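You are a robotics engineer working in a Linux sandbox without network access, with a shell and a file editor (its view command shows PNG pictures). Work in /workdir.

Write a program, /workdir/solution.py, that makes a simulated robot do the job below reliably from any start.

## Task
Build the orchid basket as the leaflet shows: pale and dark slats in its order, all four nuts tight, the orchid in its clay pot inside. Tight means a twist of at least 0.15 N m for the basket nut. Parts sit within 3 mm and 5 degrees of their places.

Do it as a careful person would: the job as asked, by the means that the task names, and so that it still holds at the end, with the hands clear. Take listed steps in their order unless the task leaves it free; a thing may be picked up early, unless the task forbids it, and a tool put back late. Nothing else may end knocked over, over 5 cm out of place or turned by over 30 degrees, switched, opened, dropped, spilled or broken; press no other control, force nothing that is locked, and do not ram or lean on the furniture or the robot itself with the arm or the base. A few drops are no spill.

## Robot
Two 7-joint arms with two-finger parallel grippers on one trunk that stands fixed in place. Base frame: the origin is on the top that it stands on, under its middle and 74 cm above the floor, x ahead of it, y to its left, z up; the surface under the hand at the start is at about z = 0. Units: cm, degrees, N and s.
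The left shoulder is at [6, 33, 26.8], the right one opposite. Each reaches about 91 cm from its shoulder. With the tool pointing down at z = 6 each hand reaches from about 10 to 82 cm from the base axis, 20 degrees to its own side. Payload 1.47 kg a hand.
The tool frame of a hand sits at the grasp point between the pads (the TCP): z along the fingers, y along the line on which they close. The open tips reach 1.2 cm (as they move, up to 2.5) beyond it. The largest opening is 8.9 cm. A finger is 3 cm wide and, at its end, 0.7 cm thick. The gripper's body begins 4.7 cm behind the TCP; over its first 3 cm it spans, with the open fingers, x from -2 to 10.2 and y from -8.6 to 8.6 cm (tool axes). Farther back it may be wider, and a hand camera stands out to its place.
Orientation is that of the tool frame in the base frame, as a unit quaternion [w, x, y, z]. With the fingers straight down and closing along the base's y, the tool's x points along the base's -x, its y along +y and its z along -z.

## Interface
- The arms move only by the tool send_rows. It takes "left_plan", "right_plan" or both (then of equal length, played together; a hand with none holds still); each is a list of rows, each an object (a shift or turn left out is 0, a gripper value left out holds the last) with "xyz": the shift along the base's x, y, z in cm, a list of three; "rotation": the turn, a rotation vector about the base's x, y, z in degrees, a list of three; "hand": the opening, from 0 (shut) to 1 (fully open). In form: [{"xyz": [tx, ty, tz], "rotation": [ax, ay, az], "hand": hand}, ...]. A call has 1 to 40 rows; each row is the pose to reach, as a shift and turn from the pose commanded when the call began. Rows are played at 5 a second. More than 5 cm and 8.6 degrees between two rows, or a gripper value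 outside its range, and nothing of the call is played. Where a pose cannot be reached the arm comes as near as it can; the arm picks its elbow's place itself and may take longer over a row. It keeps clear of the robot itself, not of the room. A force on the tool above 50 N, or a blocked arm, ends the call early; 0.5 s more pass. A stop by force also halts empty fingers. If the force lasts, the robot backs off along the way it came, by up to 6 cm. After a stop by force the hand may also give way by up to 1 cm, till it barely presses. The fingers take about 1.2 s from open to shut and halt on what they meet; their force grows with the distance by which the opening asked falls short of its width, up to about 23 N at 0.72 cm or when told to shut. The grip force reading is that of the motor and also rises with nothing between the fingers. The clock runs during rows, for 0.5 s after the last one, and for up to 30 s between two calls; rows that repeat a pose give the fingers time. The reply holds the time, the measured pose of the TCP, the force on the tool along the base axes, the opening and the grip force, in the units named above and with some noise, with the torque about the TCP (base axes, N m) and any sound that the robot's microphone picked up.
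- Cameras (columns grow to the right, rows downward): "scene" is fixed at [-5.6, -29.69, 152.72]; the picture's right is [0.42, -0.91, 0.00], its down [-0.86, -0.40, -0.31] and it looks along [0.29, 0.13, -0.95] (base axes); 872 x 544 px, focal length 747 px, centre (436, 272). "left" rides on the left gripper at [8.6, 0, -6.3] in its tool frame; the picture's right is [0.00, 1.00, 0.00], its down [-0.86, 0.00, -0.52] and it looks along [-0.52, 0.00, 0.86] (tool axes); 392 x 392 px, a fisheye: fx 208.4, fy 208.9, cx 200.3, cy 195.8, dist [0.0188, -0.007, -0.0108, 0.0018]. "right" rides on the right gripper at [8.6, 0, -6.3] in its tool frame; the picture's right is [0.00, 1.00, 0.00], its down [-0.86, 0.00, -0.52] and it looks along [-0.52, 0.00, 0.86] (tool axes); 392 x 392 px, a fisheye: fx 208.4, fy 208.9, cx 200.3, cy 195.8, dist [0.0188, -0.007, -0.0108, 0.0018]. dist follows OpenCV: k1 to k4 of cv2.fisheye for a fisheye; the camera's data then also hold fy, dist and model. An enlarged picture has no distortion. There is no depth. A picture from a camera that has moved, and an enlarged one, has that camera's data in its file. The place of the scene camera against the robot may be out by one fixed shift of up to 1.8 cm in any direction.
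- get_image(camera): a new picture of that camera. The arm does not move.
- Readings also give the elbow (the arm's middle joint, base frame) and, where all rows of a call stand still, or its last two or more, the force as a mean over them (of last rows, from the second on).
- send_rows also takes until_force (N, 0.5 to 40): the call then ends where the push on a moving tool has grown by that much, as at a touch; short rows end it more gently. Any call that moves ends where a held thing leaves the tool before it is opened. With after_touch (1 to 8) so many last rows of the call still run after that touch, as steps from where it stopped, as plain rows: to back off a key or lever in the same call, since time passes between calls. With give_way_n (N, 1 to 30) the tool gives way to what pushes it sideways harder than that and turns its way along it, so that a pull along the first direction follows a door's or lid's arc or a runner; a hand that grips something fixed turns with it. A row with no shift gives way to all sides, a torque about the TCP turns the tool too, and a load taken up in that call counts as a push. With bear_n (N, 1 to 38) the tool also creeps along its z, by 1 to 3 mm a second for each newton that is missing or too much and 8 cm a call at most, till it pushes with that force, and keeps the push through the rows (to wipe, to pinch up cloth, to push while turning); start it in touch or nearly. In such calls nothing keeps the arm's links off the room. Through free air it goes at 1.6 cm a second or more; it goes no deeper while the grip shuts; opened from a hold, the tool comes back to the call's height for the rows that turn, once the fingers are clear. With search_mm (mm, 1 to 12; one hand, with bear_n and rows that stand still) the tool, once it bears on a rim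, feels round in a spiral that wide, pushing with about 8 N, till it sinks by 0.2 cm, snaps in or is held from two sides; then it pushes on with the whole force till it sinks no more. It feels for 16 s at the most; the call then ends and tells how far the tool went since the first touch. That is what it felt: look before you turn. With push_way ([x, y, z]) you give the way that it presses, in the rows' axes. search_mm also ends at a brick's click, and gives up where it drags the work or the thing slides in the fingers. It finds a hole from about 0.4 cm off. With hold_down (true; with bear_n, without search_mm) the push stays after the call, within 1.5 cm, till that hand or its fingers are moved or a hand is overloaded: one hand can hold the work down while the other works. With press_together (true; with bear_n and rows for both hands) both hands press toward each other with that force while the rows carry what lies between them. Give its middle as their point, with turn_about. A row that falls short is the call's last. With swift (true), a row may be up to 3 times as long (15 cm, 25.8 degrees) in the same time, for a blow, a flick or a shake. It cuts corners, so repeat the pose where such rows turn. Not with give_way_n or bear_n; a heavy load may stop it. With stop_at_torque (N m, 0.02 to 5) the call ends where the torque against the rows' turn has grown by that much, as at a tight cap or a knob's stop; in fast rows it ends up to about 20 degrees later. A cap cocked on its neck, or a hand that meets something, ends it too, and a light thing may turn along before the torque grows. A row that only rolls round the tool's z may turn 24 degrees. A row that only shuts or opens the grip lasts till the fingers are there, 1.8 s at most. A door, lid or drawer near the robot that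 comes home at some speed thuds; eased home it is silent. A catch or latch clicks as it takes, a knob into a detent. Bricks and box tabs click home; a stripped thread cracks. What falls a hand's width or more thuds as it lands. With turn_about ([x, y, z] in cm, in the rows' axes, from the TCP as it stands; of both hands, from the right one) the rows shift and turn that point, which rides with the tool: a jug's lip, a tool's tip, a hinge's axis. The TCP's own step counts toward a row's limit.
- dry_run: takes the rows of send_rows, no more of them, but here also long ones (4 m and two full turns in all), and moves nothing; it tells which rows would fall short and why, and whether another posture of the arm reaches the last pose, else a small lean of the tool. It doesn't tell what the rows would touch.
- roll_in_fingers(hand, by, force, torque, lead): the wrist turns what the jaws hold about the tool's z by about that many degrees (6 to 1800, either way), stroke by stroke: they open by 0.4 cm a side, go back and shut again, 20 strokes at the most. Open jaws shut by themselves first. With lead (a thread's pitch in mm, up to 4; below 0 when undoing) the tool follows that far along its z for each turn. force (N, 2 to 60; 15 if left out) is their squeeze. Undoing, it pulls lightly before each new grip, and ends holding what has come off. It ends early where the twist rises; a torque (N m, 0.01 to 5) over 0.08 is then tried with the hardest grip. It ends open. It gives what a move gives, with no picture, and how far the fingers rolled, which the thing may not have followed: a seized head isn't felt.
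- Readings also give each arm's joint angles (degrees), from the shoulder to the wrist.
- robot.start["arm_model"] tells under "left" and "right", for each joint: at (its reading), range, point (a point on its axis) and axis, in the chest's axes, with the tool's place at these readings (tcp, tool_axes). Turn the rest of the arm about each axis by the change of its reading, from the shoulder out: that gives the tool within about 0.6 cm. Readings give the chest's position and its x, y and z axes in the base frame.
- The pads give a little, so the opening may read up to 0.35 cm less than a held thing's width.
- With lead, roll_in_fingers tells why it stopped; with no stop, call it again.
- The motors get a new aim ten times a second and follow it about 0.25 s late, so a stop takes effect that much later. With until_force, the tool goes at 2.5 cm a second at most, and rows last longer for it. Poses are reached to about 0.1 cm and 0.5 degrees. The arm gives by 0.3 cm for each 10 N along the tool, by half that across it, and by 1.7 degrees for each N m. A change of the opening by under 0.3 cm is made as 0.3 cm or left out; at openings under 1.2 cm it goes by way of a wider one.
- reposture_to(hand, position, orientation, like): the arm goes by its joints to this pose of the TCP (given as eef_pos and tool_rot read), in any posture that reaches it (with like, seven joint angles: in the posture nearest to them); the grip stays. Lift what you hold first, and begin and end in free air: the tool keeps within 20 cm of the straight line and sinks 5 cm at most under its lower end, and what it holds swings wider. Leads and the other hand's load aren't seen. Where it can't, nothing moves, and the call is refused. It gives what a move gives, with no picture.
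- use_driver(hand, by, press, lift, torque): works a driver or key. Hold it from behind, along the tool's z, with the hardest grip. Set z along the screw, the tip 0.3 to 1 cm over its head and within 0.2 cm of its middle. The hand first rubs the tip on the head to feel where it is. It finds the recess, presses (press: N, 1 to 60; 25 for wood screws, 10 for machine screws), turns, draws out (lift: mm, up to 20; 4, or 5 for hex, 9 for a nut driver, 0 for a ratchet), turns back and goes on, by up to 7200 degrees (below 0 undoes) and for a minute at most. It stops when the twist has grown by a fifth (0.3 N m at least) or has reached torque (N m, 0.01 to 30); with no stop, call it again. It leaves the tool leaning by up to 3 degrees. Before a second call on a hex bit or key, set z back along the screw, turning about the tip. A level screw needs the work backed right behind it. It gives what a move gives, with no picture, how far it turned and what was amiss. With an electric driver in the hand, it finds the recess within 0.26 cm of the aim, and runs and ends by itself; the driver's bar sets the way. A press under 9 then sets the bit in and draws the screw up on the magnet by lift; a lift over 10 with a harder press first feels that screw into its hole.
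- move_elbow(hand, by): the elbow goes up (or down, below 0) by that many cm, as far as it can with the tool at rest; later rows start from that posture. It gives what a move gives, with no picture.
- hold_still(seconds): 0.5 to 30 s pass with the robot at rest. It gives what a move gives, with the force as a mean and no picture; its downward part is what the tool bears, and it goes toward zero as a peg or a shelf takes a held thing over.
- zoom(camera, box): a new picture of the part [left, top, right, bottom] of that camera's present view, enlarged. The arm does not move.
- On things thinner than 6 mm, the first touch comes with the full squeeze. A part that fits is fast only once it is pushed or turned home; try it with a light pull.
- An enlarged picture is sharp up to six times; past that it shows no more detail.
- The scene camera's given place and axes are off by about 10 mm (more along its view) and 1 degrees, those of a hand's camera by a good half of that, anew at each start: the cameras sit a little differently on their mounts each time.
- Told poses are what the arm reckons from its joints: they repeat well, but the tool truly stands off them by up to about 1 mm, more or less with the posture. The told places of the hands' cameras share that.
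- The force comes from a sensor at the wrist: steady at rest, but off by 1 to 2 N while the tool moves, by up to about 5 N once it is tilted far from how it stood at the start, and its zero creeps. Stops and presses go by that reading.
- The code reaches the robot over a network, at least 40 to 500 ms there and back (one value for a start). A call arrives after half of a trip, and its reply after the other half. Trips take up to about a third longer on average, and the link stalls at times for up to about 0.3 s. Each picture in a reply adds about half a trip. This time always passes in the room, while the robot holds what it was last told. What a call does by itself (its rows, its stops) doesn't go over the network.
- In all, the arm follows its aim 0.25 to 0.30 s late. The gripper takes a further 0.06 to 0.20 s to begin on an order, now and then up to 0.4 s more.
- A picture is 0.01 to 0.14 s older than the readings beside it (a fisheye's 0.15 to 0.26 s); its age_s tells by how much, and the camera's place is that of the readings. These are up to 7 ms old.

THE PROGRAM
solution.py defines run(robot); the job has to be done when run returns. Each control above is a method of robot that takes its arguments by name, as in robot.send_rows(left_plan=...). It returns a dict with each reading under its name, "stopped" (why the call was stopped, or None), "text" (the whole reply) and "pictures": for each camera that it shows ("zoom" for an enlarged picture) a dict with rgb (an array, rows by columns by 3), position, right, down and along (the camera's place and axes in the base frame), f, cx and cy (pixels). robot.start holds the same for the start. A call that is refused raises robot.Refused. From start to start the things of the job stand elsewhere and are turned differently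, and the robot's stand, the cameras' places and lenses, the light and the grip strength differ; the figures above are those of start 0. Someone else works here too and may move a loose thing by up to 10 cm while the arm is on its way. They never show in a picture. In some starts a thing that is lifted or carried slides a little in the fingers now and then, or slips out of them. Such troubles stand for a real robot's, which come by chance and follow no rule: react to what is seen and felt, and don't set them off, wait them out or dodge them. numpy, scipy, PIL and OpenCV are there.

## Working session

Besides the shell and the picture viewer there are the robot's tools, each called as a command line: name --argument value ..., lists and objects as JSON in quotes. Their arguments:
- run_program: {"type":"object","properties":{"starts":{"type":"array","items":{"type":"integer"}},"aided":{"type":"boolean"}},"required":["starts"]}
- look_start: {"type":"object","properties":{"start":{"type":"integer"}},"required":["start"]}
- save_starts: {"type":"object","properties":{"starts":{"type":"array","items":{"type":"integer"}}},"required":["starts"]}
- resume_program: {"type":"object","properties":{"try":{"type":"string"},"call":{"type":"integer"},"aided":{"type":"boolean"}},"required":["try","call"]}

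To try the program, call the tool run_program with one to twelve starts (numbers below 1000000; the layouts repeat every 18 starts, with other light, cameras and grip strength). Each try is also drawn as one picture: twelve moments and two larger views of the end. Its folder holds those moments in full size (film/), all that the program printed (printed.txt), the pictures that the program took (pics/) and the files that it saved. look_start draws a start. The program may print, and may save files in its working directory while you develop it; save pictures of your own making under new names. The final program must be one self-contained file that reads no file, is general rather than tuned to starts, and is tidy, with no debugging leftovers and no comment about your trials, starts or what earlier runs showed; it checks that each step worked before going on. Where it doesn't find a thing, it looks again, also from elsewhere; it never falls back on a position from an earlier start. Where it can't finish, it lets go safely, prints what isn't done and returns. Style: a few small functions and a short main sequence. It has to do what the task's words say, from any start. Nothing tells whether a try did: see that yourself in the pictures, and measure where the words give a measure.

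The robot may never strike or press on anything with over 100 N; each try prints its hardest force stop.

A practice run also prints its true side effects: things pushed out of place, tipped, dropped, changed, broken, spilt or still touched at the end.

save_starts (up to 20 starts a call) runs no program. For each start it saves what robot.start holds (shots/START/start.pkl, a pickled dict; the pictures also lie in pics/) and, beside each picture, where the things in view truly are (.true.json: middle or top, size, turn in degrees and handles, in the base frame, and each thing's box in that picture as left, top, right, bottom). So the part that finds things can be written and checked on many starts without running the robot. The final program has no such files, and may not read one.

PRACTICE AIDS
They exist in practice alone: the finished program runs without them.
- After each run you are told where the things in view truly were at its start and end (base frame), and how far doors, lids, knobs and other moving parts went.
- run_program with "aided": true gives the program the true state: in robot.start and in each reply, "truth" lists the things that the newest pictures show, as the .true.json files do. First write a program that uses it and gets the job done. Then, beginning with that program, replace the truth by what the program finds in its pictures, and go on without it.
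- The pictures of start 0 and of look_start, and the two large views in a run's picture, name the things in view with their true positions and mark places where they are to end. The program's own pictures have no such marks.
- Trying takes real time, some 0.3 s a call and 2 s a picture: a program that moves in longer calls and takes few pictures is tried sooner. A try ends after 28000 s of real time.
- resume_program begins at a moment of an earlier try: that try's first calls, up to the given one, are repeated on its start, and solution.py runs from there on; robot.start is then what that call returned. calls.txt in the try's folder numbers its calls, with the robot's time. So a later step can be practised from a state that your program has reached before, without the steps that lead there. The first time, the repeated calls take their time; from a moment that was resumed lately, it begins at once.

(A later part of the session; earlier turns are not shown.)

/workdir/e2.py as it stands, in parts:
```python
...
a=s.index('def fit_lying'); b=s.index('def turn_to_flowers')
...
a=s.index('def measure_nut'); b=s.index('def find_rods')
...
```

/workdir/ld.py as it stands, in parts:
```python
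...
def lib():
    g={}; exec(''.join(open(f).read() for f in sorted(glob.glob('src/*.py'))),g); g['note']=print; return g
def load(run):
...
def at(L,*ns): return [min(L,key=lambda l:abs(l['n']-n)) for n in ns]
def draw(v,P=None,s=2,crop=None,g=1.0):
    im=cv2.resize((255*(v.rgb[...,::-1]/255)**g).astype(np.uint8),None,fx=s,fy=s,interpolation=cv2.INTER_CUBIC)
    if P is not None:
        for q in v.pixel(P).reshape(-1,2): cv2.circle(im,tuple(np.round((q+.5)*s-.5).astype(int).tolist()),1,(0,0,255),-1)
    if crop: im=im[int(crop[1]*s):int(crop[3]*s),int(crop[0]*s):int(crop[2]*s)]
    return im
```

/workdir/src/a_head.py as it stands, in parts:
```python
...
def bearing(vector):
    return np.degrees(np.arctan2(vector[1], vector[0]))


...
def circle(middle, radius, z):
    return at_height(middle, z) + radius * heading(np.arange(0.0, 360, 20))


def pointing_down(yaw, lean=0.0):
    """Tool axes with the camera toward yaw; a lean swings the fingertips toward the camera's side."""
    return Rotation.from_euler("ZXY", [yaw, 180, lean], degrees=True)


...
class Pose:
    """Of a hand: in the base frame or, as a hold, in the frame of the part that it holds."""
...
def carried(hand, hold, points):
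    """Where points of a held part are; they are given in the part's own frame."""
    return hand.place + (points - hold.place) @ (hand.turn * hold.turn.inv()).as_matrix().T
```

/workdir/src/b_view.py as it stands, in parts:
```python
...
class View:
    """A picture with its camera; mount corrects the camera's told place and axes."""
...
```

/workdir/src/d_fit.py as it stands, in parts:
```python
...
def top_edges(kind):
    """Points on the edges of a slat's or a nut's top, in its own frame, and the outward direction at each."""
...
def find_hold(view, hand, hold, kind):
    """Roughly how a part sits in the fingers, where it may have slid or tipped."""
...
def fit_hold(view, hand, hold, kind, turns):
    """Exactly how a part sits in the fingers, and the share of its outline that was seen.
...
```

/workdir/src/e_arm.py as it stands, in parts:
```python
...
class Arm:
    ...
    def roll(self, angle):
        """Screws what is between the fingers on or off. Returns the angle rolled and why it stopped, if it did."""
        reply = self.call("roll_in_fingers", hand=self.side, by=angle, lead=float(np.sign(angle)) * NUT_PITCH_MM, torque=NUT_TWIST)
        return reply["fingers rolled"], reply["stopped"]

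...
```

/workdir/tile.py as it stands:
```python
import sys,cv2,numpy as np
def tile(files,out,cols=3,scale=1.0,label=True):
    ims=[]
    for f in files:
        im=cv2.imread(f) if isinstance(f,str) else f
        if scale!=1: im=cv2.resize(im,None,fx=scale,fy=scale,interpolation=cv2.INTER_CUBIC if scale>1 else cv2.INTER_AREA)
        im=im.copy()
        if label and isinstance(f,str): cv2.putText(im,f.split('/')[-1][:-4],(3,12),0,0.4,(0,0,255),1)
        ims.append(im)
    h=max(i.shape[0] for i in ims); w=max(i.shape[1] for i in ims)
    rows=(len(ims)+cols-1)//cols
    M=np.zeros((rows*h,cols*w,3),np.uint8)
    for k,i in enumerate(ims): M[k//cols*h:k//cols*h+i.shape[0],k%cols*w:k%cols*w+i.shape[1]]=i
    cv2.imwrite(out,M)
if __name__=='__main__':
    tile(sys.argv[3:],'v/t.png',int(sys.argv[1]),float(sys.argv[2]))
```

```bash
cd /workdir && cat > t35.py <<'EOF'
from ld import *
from tile import tile
import sys,re
g=lib(); globals().update(g)
def pose_of(l):
    turn=Rotation.from_quat(np.roll(l['quat'],-1)); yaw=bearing(turn.apply([0,1,0]))+90
    return Pose(np.array(l['pos']),yaw,(pointing_down(yaw).inv()*turn).as_rotvec(degrees=True)[1])
if __name__=='__main__':
  ims=[]
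  for s,n in ((60,225),(60,303),(61,429),(66,497)):
    L=load('024_start%d'%s); a,b=at(L,n-1,n)
    for l in (a,b):
        v=View(l,l['mount']); im=cv2.resize(l['rgb'][...,::-1],(500,500),interpolation=cv2.INTER_CUBIC); ims.append(im)
    print(s,n,a['tag'],b['tag'],pose_of(a),[ (t['name'],t['centre'],t.get('yaw'),t.get('tilt')) for t in a['truth'] if t['centre'][2]>11 and 'slat' in t['name']])
  tile(ims,'v.png',4)
EOF
python3 t35.py; sed -n '/^ *815 /,+0p' runs/024_start61/notes.txt; grep -B3 "#429 " runs/024_start61/notes.txt | cut -c1-200
```

```text
60 225 aim/thread_slat aim/thread_slat Pose(place=array([35.83, -8.76, 15.84]), yaw=np.float64(1.0312961868398673), lean=np.float64(-2.427648463927587e-31)) [('pale basket slat', [35.8, -8.7, 13.8], 1.0, 0)]
60 303 aim/thread_slat aim/thread_slat Pose(place=array([ 35.88, -17.  ,  15.76]), yaw=np.float64(0.9167138326169209), lean=np.float64(0.0009166744161046871)) [('pale basket slat', [35.9, -17.0, 13.6], 1.0, 0)]
61 429 aim/thread_slat aim/thread_slat Pose(place=array([34.48, 19.91, 16.07]), yaw=np.float64(16.653843510847835), lean=np.float64(-11.724516611678212)) [('pale basket slat', [32.8, 19.4, 12.9], 16.0, 23)]
66 497 aim/thread_slat aim/thread_slat Pose(place=array([24.17, -8.69, 16.17]), yaw=np.float64(89.0072397405931), lean=np.float64(-12.099815339451093)) [('dark basket slat', [24.1, -10.3, 13.1], -91.0, 28)]
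 815 #429    aim [ 4.2  -0.02  2.57] 0.45 [4.14 0.01 2.46] -0.51 -16.94 0.46 rod [ 0.01 -0.06] 0.85
 807 #422    pick pale left [22.4  37.54  2.95] yaw 4.80 tw -10.68 hold 1.92 -12.00 cost 29.65 w 2.00 True 
 809 #424    basket [31.56 23.26] 106.66 0.37
 809 #425    basket [31.51 23.32] 106.75 0.89
 815 #429    aim [ 4.2  -0.02  2.57] 0.45 [4.14 0.01 2.46] -0.51 -16.94 0.46 rod [ 0.01 -0.06] 0.85
```

View /workdir/v.png

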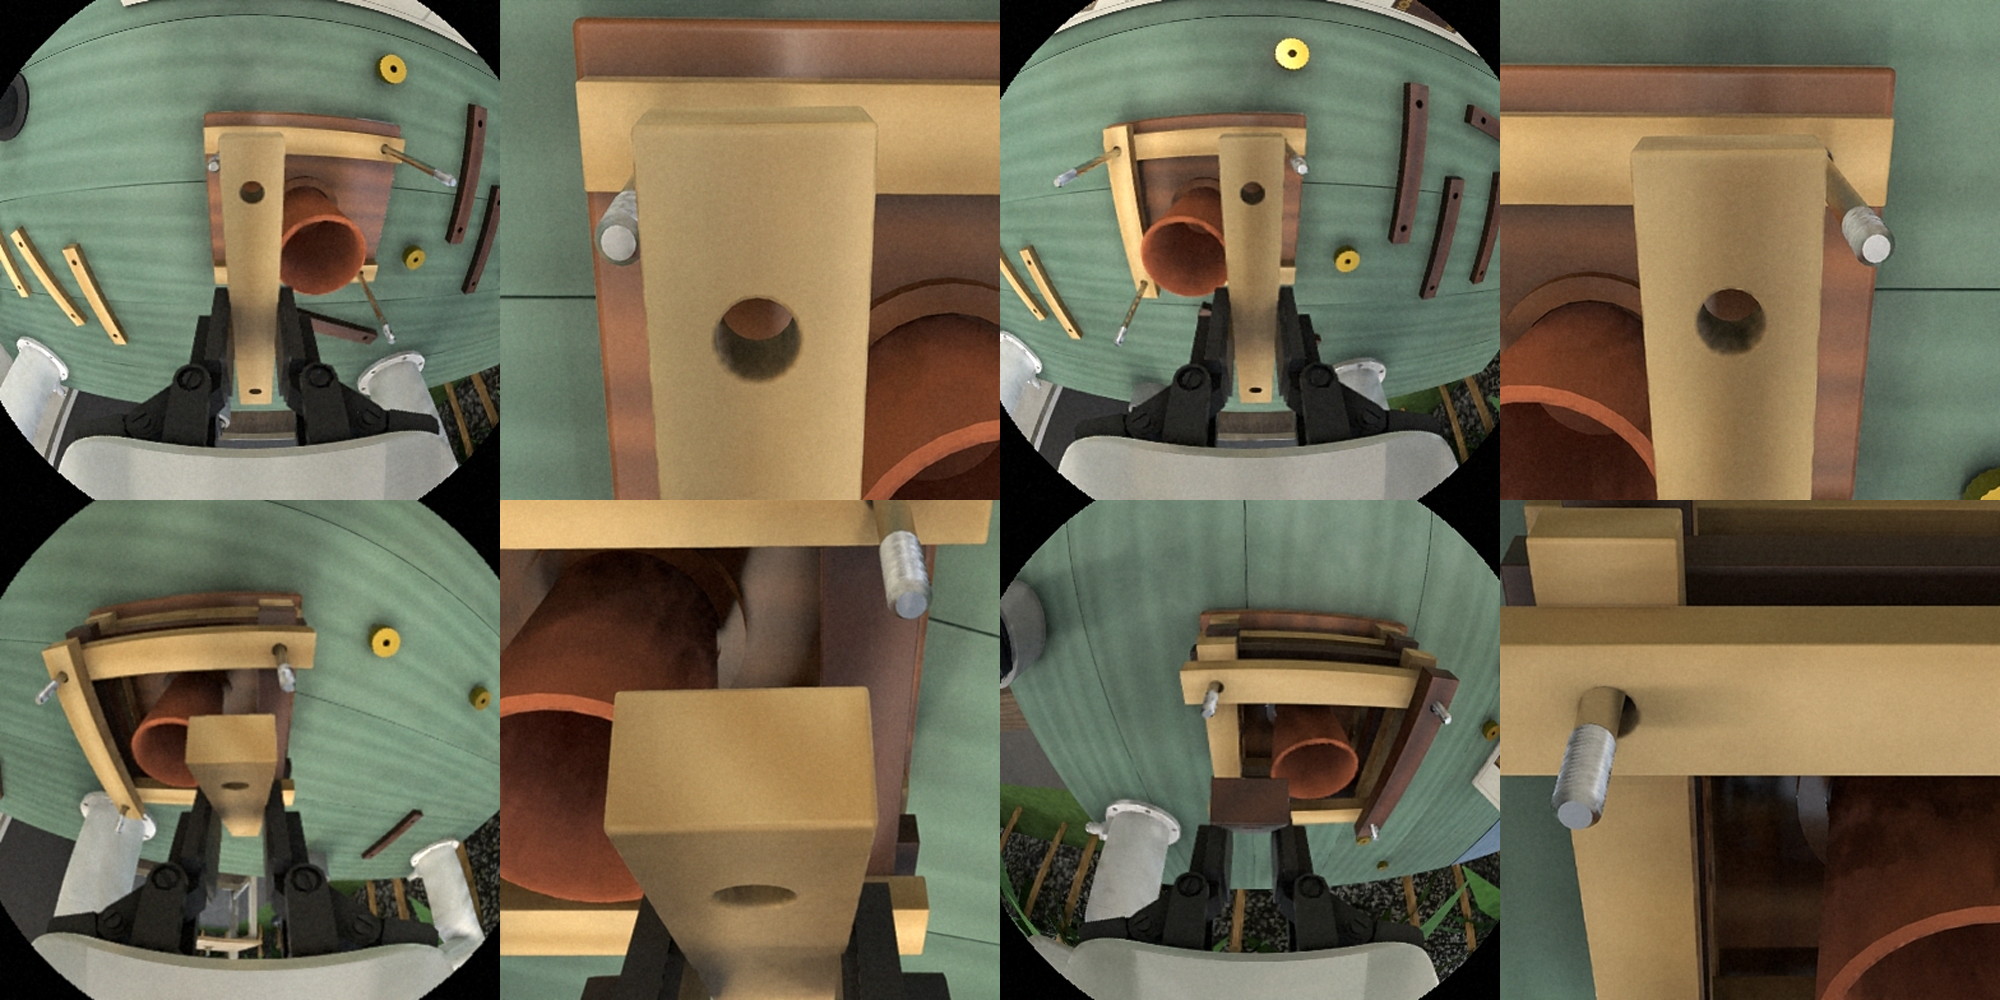

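```bash
cd /workdir && cat > t36.py <<'EOF'
import re,glob
for f in sorted(glob.glob('runs/024_start*/notes.txt')):
    last=None
    for l in open(f):
        m=re.search(r'#(\d+) +pick (pale|dark) (\w+) .* hold (\S+) (\S+) cost \S+ w (\S+) (\w+) ?(\w*)',l)
        if m:
            last=m
            if (abs(float(m[4]))>0.1 or abs(float(m[5]))>0.1) and (m[8] or m[7]=='False'): print(f[14:16],m.groups())
        a=re.search(r'aim \[(.*?)\] (\S+) \[(.*?)\] (\S+) (\S+) (\S+) rod',l)
        if a and last:
            if abs(float(last[4]))>0.1 or abs(float(last[5]))>0.1: print(f[14:16],last.groups(),'->',a[3],a[5],a[2],a[6])
            last=None
EOF
python3 t36.py; grep mount runs/024_start*/notes.txt
```

```text
54 ('495', 'pale', 'left', '3.95', '-35.00', '1.99', 'False', '')
54 ('567', 'dark', 'right', '1.92', '-12.00', '1.99', 'True', '') -> 2.32 0.05 3.26 -15.48 0.87 0.97
54 ('592', 'dark', 'right', '1.92', '-12.00', '1.99', 'True', '') ->  2.12 -0.04  2.99 -11.51 0.76 1.00
54 ('618', 'dark', 'right', '-1.92', '12.00', '1.99', 'True', '') -> -1.86  0.06  3.18 11.58 0.84 0.87
55 ('118', 'pale', 'right', '1.50', '0.00', '2.02', 'True', '') -> 1.38 0.02 2.55 0.25 0.72 0.87
55 ('204', 'pale', 'right', '-2.80', '0.00', '2.02', 'True', '') -> -2.87 -0.07  2.75 -0.16 0.87 0.83
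55 ('313', 'dark', 'right', '1.50', '0.00', '0.00', 'True', 'LOST')
55 ('326', 'dark', 'right', '1.50', '0.00', '2.02', 'True', '') -> 1.57 0.01 2.66 0.65 0.76 1.00
56 ('192', 'pale', 'right', '1.50', '0.00', '2.00', 'True', '') ->  1.61 -0.02  2.87 -0.12 0.91 0.97
56 ('220', 'dark', 'right', '-1.50', '0.00', '2.00', 'True', '') -> -1.55 -0.09  2.83 0.35 0.78 1.00
56 ('413', 'pale', 'left', '3.22', '-12.00', '2.00', 'False', '')
56 ('460', 'dark', 'left', '-1.50', '0.00', '2.00', 'True', '') -> -1.47 -0.03  2.75 0.25 0.83 0.93
56 ('491', 'dark', 'right', '-1.50', '0.00', '2.00', 'True', '') -> -1.47 -0.08  2.73 0.20 0.79 0.97
58 ('148', 'pale', 'right', '-3.22', '12.00', '0.00', 'True', 'LOST')
58 ('163', 'pale', 'right', '-3.22', '12.00', '2.00', 'True', '') -> -3.06 -0.12  3.03 11.97 0.89 1.00
58 ('221', 'pale', 'right', '1.50', '0.00', '2.00', 'True', '') -> 1.35 0.03 2.69 0.04 0.82 1.00
58 ('280', 'dark', 'right', '-3.22', '12.00', '2.00', 'True', '') -> -3.22 -0.11  3.2  14.29 0.79 1.00
58 ('334', 'dark', 'right', '1.50', '0.00', '2.00', 'True', '') -> 1.56 0.05 2.83 0.14 0.82 0.93
58 ('388', 'pale', 'left', '1.50', '0.00', '2.00', 'False', '')
58 ('408', 'pale', 'right', '1.50', '0.00', '2.00', 'True', '') -> 1.6  0.11 2.66 0.28 0.90 1.00
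58 ('436', 'pale', 'left', '1.92', '-12.00', '2.00', 'True', '') -> 1.93 0.01 2.99 -13.37 0.85 0.97
58 ('469', 'pale', 'left', '3.22', '-12.00', '2.00', 'False', '')
58 ('489', 'pale', 'right', '1.50', '0.00', '2.00', 'True', '') -> 1.49 0.   2.76 -0.03 0.84 1.00
58 ('547', 'dark', 'right', '0.42', '-12.00', '2.00', 'True', '') -> 0.63 0.08 3.06 -11.84 0.80 1.00
60 ('111', 'pale', 'right', '-2.80', '0.00', '1.99', 'True', '') -> -2.29 -0.05  2.34 -9.78 0.60 0.50
60 ('374', 'dark', 'right', '1.50', '0.00', '1.99', 'True', '') ->  1.55 -0.07  2.84 0.61 0.82 0.97
60 ('428', 'dark', 'left', '1.50', '0.00', '1.99', 'True', '') -> 1.62 0.02 2.84 1.20 0.90 0.97
60 ('485', 'pale', 'right', '1.50', '0.00', '1.99', 'True', '') ->  1.53 -0.09  2.84 0.17 0.85 1.00
60 ('622', 'dark', 'right', '1.50', '0.00', '1.99', 'True', '') ->  1.56 -0.05  2.83 0.12 0.84 0.93
60 ('648', 'dark', 'right', '1.50', '0.00', '1.99', 'True', '') ->  1.62 -0.11  2.85 0.31 0.85 1.00
61 ('230', 'dark', 'left', '-2.80', '0.00', '2.00', 'True', '') -> -2.8  -0.01  2.76 0.02 0.83 0.97
61 ('310', 'dark', 'right', '1.50', '0.00', '2.00', 'True', '') ->  1.65 -0.02  2.83 0.20 0.83 1.00
61 ('422', 'pale', 'left', '1.92', '-12.00', '2.00', 'True', '') -> 4.14 0.01 2.46 -16.94 0.45 0.46
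61 ('468', 'pale', 'left', '1.92', '-12.00', '2.00', 'True', '') -> 4.98 0.03 3.32 -26.01 0.38 0.64
61 ('515', 'pale', 'left', '3.22', '-12.00', '2.04', 'False', '')
61 ('565', 'dark', 'right', '-2.80', '0.00', '2.00', 'True', '') -> -2.79  0.03  2.83 0.36 0.80 0.80
62 ('126', 'pale', 'left', '-2.80', '0.00', '1.99', 'True', '') -> -2.78 -0.03  2.68 0.66 0.87 0.97
62 ('153', 'pale', 'right', '1.50', '0.00', '1.99', 'True', '') ->  1.39 -0.05  2.73 0.30 0.79 1.00
62 ('211', 'pale', 'right', '1.50', '0.00', '1.99', 'True', '') ->  1.52 -0.07  2.79 -0.35 0.89 1.00
62 ('321', 'dark', 'right', '1.50', '0.00', '1.99', 'True', '') ->  1.62 -0.05  2.91 0.55 0.73 0.97
62 ('353', 'pale', 'left', '-1.50', '0.00', '1.99', 'True', '') -> -1.45 -0.06  2.74 0.35 0.83 1.00
62 ('439', 'pale', 'left', '0.75', '-22.00', '2.03', 'False', '')
62 ('460', 'pale', 'right', '1.50', '0.00', '1.99', 'True', '') ->  1.53 -0.07  2.88 0.18 0.88 0.93
66 ('112', 'pale', 'right', '-1.50', '0.00', '2.01', 'True', '') -> -1.55 -0.04  2.73 0.15 0.85 1.00
66 ('247', 'dark', 'right', '-1.92', '12.00', '2.93', 'True', 'LOST')
66 ('258', 'dark', 'right', '1.50', '0.00', '2.01', 'True', '') ->  1.51 -0.06  2.69 0.79 0.84 0.97
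66 ('310', 'dark', 'left', '-1.50', '0.00', '0.00', 'True', 'LOST')
66 ('326', 'dark', 'right', '1.50', '0.00', '2.01', 'True', '') ->  1.56 -0.    2.77 0.37 0.79 0.93
66 ('379', 'pale', 'left', '-2.80', '0.00', '2.01', 'True', '') -> -2.7   0.02  2.77 0.21 0.80 1.00
66 ('431', 'pale', 'left', '0.42', '-12.00', '2.01', 'True', '') -> 0.54 0.02 3.1  -11.92 0.88 0.83
66 ('460', 'dark', 'left', '-2.80', '0.00', '2.01', 'True', '') -> -2.72 -0.01  2.9  -0.76 0.78 0.77
66 ('489', 'dark', 'right', '1.92', '-12.00', '2.05', 'True', '') -> -0.02 -0.05  2.6  -0.33 0.49 0.47
66 ('541', 'dark', 'right', '1.92', '-12.00', '2.01', 'True', '') -> 2.02 0.1  3.03 -11.52 0.79 0.97
66 ('565', 'dark', 'right', '1.92', '-12.00', '2.01', 'False', '')
66 ('586', 'dark', 'left', '-2.80', '0.00', '2.01', 'True', '') -> -2.82  0.01  2.87 0.38 0.80 0.77
67 ('199', 'pale', 'left', '1.50', '0.00', '1.99', 'True', '') -> 1.55 0.07 2.82 -0.20 0.82 0.97
67 ('363', 'pale', 'left', '1.50', '0.00', '1.99', 'True', '') -> 1.54 0.04 2.76 0.06 0.84 0.97
67 ('391', 'pale', 'left', '5.50', '0.00', '1.99', 'False', '')
67 ('438', 'pale', 'left', '0.42', '-12.00', '1.99', 'True', '') -> 0.36 0.09 2.98 -12.15 0.85 1.00
67 ('496', 'dark', 'left', '-2.80', '0.00', '1.99', 'True', '') -> -2.71  0.02  2.58 0.93 0.76 0.93
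69 ('105', 'pale', 'right', '1.50', '0.00', '2.00', 'True', '') -> 1.55 0.07 2.75 -0.15 0.87 0.97
69 ('221', 'dark', 'right', '1.50', '0.00', '2.00', 'True', '') -> 1.66 0.07 2.86 0.25 0.79 1.00
69 ('247', 'dark', 'left', '1.50', '0.00', '2.00', 'True', '') -> 1.57 0.03 2.8  0.33 0.80 1.00
69 ('373', 'pale', 'left', '-2.80', '0.00', '2.00', 'True', '') -> -2.74 -0.01  2.76 -0.01 0.89 1.00
69 ('407', 'pale', 'right', '1.50', '0.00', '2.00', 'True', '') ->  1.58 -0.07  2.76 0.17 0.93 0.97
69 ('469', 'dark', 'right', '-1.50', '0.00', '2.89', 'True', 'LOST')
69 ('477', 'dark', 'right', '-1.50', '0.00', '2.89', 'True', 'LOST')
69 ('488', 'dark', 'right', '-1.08', '-12.00', '2.00', 'True', '') -> -1.03  0.04  3.03 -12.29 0.76 0.93
69 ('515', 'dark', 'right', '1.50', '0.00', '2.00', 'True', '') -> 1.72 0.06 2.87 0.54 0.80 0.97
71 ('116', 'pale', 'left', '1.50', '0.00', '2.02', 'True', '') -> 1.6  0.03 2.72 0.72 0.84 0.90
71 ('171', 'pale', 'left', '-3.22', '12.00', '2.02', 'True', '') -> -3.23  0.06  3.03 12.05 0.89 1.00
71 ('196', 'pale', 'right', '1.50', '0.00', '2.02', 'True', '') ->  1.56 -0.05  2.8  -0.22 0.83 1.00
71 ('419', 'pale', 'right', '3.22', '-12.00', '2.02', 'False', '')
runs/024_start54/notes.txt: 108 #41 mount [-0.47  0.22  0.08  0.2  -0.45 -0.2 ] 38 10 0.07
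runs/024_start54/notes.txt: 160 #61 mount [-0.1  -0.28 -1.55 -0.45  0.27  0.11] 29 10 0.10
runs/024_start55/notes.txt: 129 #47 mount [ 0.34 -0.31 -0.99  0.13  0.24  0.09] 33 10 0.08
runs/024_start55/notes.txt: 184 #67 mount [ 0.09  0.17 -1.14 -0.14 -0.25 -0.22] 33 11 0.07
runs/024_start56/notes.txt: 115 #42 mount [0.09 0.06 0.51 0.29 0.08 0.  ] 28 8 0.09
runs/024_start56/notes.txt: 165 #61 mount [ 0.19 -0.44  0.26 -0.27  0.46  0.3 ] 35 10 0.10
runs/024_start57/notes.txt: 119 #48 mount [-0.01  0.14 -0.2  -0.05  0.37  0.1 ] 43 12 0.09
runs/024_start57/notes.txt: 169 #68 mount [-0.59 -0.25  0.75 -0.04  0.28  0.28] 45 13 0.09
runs/024_start58/notes.txt: 142 #47 mount [-0.45 -0.23  0.11  0.16  0.4   0.29] 38 10 0.09
runs/024_start58/notes.txt: 200 #66 mount [-0.31 -0.64 -0.41 -0.06 -0.12 -0.04] 36 10 0.07
runs/024_start60/notes.txt: 106 #41 mount [-0.17  0.28 -0.33  0.22  0.01  0.02] 37 12 0.09
runs/024_start60/notes.txt: 154 #59 mount [-0.2  -0.07 -0.07 -0.14  1.22  0.25] 40 12 0.12
runs/024_start61/notes.txt: 119 #48 mount [ 0.52  0.28  0.46 -0.1   0.6   0.12] 42 13 0.08
runs/024_start61/notes.txt: 171 #69 mount [-0.15  0.2   0.08  0.73  0.12  0.14] 42 12 0.06
runs/024_start62/notes.txt: 113 #41 mount [-0.27 -0.31  0.   -0.52  0.43  0.17] 40 12 0.08
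runs/024_start62/notes.txt: 165 #59 mount [-0.32  0.14  0.16  0.24  0.4   0.29] 28 10 0.07
runs/024_start66/notes.txt: 125 #46 mount [ 0.43  0.19 -0.28  0.67  0.06  0.03] 29 10 0.07
runs/024_start66/notes.txt: 172 #64 mount [ 0.19 -0.58 -0.65  0.11  0.01 -0.05] 37 10 0.08
runs/024_start67/notes.txt: 117 #46 mount [ 0.23  0.3  -0.76  0.33  0.26  0.13] 43 12 0.09
runs/024_start67/notes.txt: 163 #64 mount [ 0.   -0.22 -0.49 -0.21  0.1  -0.04] 46 12 0.06
runs/024_start69/notes.txt: 105 #42 mount [-0.12 -0.05 -0.49  0.04 -0.25 -0.11] 28 8 0.09
runs/024_start69/notes.txt: 153 #61 mount [-0.23  0.52  0.37  0.38  0.6   0.48] 43 10 0.13
runs/024_start71/notes.txt: 116 #48 mount [ 0.72  0.65 -0.11 -0.54  0.3   0.09] 45 18 0.06
runs/024_start71/notes.txt: 166 #69 mount [-0.17  0.04 -0.6   0.02  0.33  0.25] 44 12 0.07
```

```bash
cd /workdir && cat > t37.py <<'EOF'
from t35 import *
import pickle
ims=[]
for s,ns in ((61,(416,424,462,470)),(66,(483,491,535,543))):
    L=load('024_start%d'%s)
    for l in at(L,*ns):
        ims.append(l['rgb'][...,::-1].copy()); p=pose_of(l); print(s,l['n'],l['tag'],p.place,round(p.yaw),round(p.lean),[ (t['centre'],t.get('yaw'),t.get('tilt')) for t in l['truth'] if t['centre'][2]>11 and 'slat' in t['name']])
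tile(ims,'v.png',4,1.2)
for s,a,b in ((61,414,428),(66,481,495)):
  C=pickle.load(open(f'runs/024_start{s}/calls.pkl','rb'))
  for c in C[a:b]:
    r=c['r']; side='left' if s==61 else 'right'
    if side+'_eef_pos' in r: print(c['n'],c['name'],r[side+'_eef_pos'],r[side+'_force'],r[side+'_grip_width'],r[side+'_grasp_force'],r['stopped'],r.get('sound'))
EOF
python3 t37.py
```

```text
61 416 approach/fetch [23.93 37.51 10.41] 4 -12 []
61 424 locate_basket/aim [27.21 21.94 25.04] 17 -12 [([25.5, 21.5, 21.9], 16.0, 23)]
61 462 approach/fetch [23.75 37.69 10.38] 4 -12 []
61 470 locate_basket/aim [35.81 24.58 25.  ] 197 -12 [([37.5, 25.0, 21.8], -164.0, 24)]
66 483 approach/fetch [ 22.99 -38.5   10.46] -16 -12 []
66 492 locate_basket/aim [ 28.13 -15.03  24.96] 90 -12 [([28.1, -16.7, 21.7], -90.0, 32)]
66 534 approach/fetch [ 25.1  -35.88  10.53] 0 -12 []
66 544 locate_basket/aim [28.25 -6.18 25.  ] 269 -12 [([28.3, -4.3, 22.7], 89.0, 180)]
415 send_rows [23.93, 37.51, 10.41] [-0.4, 0.0, 0.5] 2.89 0.1 None None
417 send_rows [23.81, 37.64, 9.47] [-0.3, 0.1, 0.4] 2.89 0.1 None None
418 send_rows [22.56, 37.64, 3.84] [0.0, 0.1, 0.2] 2.89 0.0 None None
419 send_rows [22.41, 37.56, 2.99] [-0.3, 0.0, 0.3] 2.89 0.0 None None
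420 send_rows [22.41, 37.56, 2.99] [-0.3, -0.3, 1.2] 2.0 27.8 None None
421 send_rows [22.5, 37.53, 10.01] [0.2, 1.1, 0.3] 2.0 27.5 None None
422 send_rows [25.61, 37.79, 24.97] [-0.4, -0.1, -0.1] 2.0 28.3 None None
423 reposture_to [27.21, 21.94, 25.04] [-0.1, 0.2, 0.0] 2.0 27.9 None None
426 reposture_to [34.57, 20.01, 25.0] [-0.6, -0.1, 0.3] 2.0 28.0 None None
427 send_rows [34.48, 19.91, 16.07] [-0.3, 0.0, 0.0] 2.0 28.2 None None
482 send_rows [22.99, -38.5, 10.46] [1.2, -0.2, 0.0] 2.93 0.0 None None
484 send_rows [23.04, -38.64, 9.45] [0.7, 0.5, -0.4] 2.93 0.2 None None
485 send_rows [21.88, -38.34, 3.93] [1.2, 0.2, 0.0] 2.93 0.1 None None
486 send_rows [21.62, -38.3, 2.85] [1.1, 0.1, 0.1] 2.93 0.1 None None
487 send_rows [21.63, -38.31, 2.86] [1.1, 0.2, -0.3] 2.01 22.3 None None
488 send_rows [21.63, -38.3, 10.01] [0.9, -1.4, -1.6] 2.05 21.9 None None
489 send_rows [24.69, -39.13, 24.94] [1.1, 0.6, -0.1] 2.05 21.8 None None
490 reposture_to [29.73, -28.6, 25.02] [0.7, -0.1, -0.4] 2.05 21.8 None None
491 reposture_to [28.13, -15.03, 24.96] [1.0, 0.4, -0.2] 2.05 21.6 None None
494 reposture_to [24.12, -8.73, 25.0] [1.1, 0.7, 0.0] 2.05 22.5 None None
495 send_rows [24.17, -8.69, 16.17] [1.3, 1.2, 2.8] 2.01 22.0 None None
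```

View /workdir/v.png

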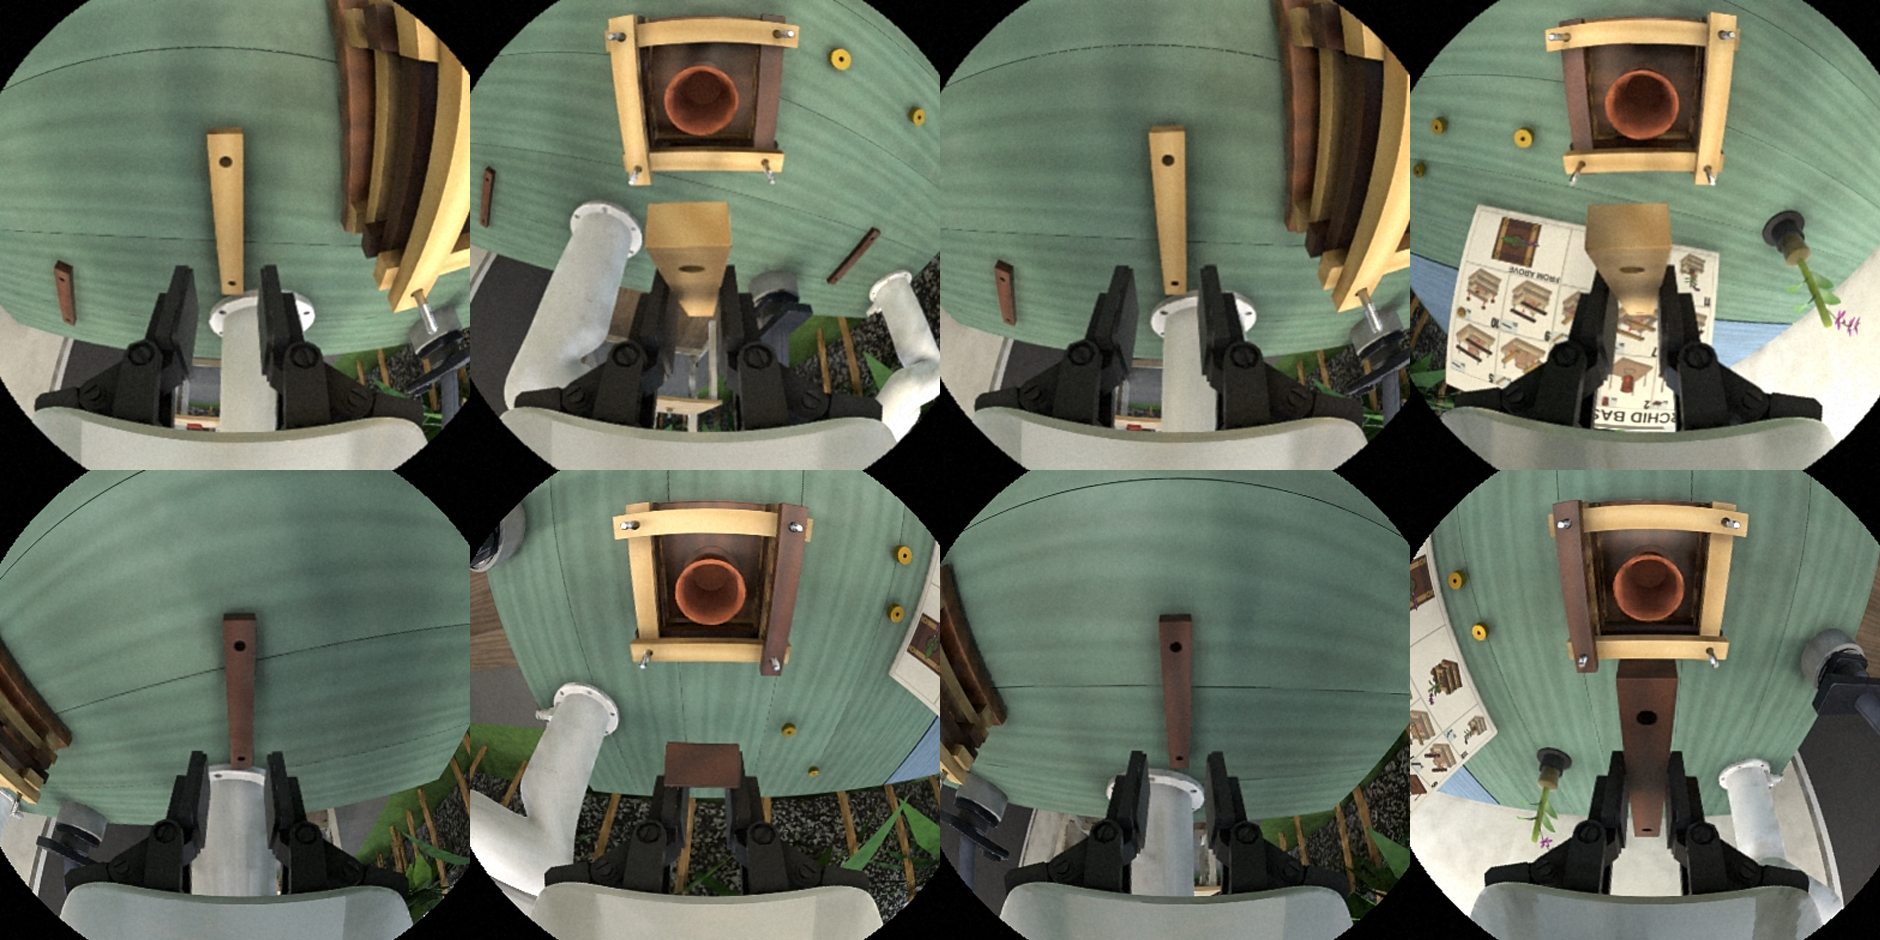

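```bash
cd /workdir && cat > t38.py <<'EOF'
from t35 import *
import pickle
ims=[]
for s,ns,sh in ((61,(416,424),(6,33)),(66,(483,492,544),(6,-33))):
    L=load('024_start%d'%s)
    st=pickle.load(open(f'shots/{s%18}/start.pkl','rb')); print(st['arm_model']['left']['point'][:2],st['arm_model']['right']['point'][:2],st['chest position'])
    for l in at(L,*ns):
        v=View(l,l['mount']); P=np.concatenate([circle(sh,r,z) for r,z in((6.5,0),(4.5,8),(4.5,16),(4.5,24))])
        ims.append(draw(v,P,1.6))
tile(ims,'v.png',3)
EOF
python3 t38.py
```

```text
[[6.0, 33.0, 0.0], [6.0, 33.0, 0.0]] [[6.0, -33.0, 0.0], [6.0, -33.0, 0.0]] [0.01, 0.01, 26.82]
[[6.0, 33.0, 0.0], [6.0, 33.0, 0.0]] [[6.0, -33.0, 0.0], [6.0, -33.0, 0.0]] [-0.0, 0.01, 26.81]
```

View /workdir/v.png

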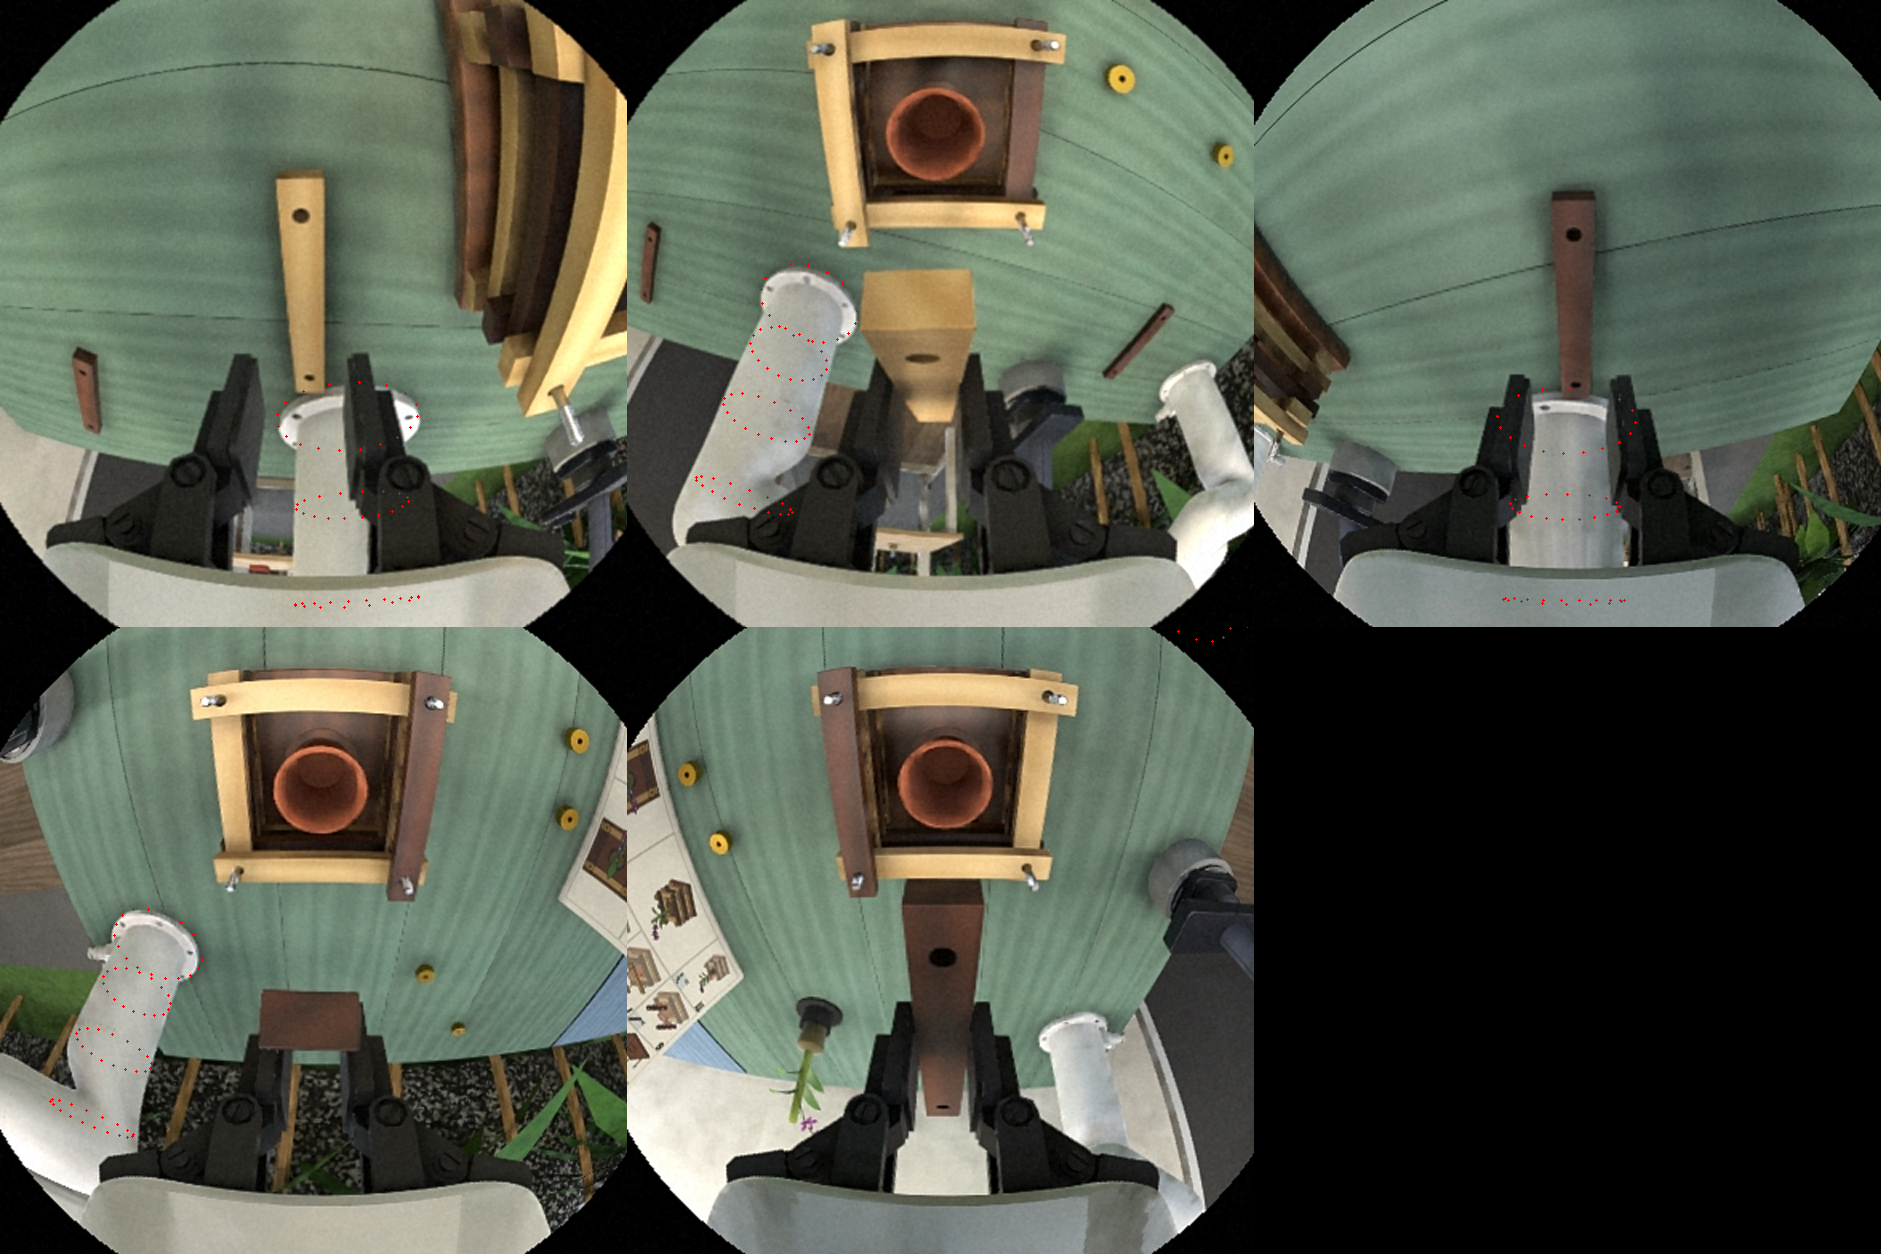

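```bash
cd /workdir && cat > t39.py <<'EOF'
from t35 import *
ims=[]
L=load('024_start60')
for n,off in ((118,-2.8),(225,0),(303,0)):
    a,b=at(L,n-1,n); hand=pose_of(a); v=View(a,a['mount']); z=View(b,b['mount'])
    h0=Pose(np.array([off,0,2.7]),0.,0.); pts=top_edges('pale')[0]
    h1=find_hold(v,hand,h0,'pale'); h2,s2=fit_hold(v,hand,h1,'pale',(1,2)); h3,s3=fit_hold(v,hand,h0,'pale',(1,2))
    print(n,h1,h2,s2,h3,s3,fit_hold(z,hand,h3,'pale',(.01,.01)),sep='\n  ')
    ims+=[draw(v,carried(hand,h0,pts),2.2,(130,60,270,330)),draw(v,carried(hand,h3,pts),2.2,(130,60,270,330)),draw(z,carried(hand,h3,pts),594/len(z.rgb))]
tile([np.hstack(ims[i:i+3]) for i in(0,3,6)],'v.png',1)
EOF
python3 t39.py
```

```text
118
  Pose(place=array([-2.3,  0. ,  2.4]), yaw=0.0, lean=np.float64(-10.0))
  Pose(place=array([-2.3 , -0.08,  2.4 ]), yaw=np.float64(0.3467505989210759), lean=np.float64(-9.77968242872124))
  0.5975609756097561
  Pose(place=array([-2.86, -0.14,  2.85]), yaw=np.float64(-0.8542098510220284), lean=np.float64(-0.07138926257602793))
  0.8902439024390244
  (Pose(place=array([-2.86, -0.11,  2.84]), yaw=np.float64(-0.8543505613756038), lean=np.float64(-0.07139558395614329)), np.float64(1.0))
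225
  Pose(place=array([-0.2,  0. ,  2.5]), yaw=0.0, lean=np.float64(-1.0))
  Pose(place=array([-0.22, -0.13,  2.77]), yaw=np.float64(-0.7397120323498293), lean=np.float64(1.2380406253295275))
  0.6829268292682927
  Pose(place=array([ 0.11, -0.13,  2.87]), yaw=np.float64(-0.7727708858097547), lean=np.float64(0.454728576696203))
  0.8292682926829268
  (Pose(place=array([ 0.12, -0.11,  2.84]), yaw=np.float64(-0.7728620379452642), lean=np.float64(0.4547294701683373)), np.float64(1.0))
303
  Pose(place=array([-0.3,  0. ,  2. ]), yaw=0.0, lean=np.float64(-6.0))
  Pose(place=array([-0.26, -0.08,  2.13]), yaw=np.float64(0.12017750780712734), lean=np.float64(-5.1871946636012884))
  0.5365853658536586
  Pose(place=array([ 0.13, -0.15,  2.88]), yaw=np.float64(-0.6305690044264366), lean=np.float64(-0.28079632229011525))
  0.8780487804878049
  (Pose(place=array([ 0.16, -0.14,  2.9 ]), yaw=np.float64(-0.6306841136614645), lean=np.float64(-0.2807901663464766)), np.float64(0.9666666666666667))
```

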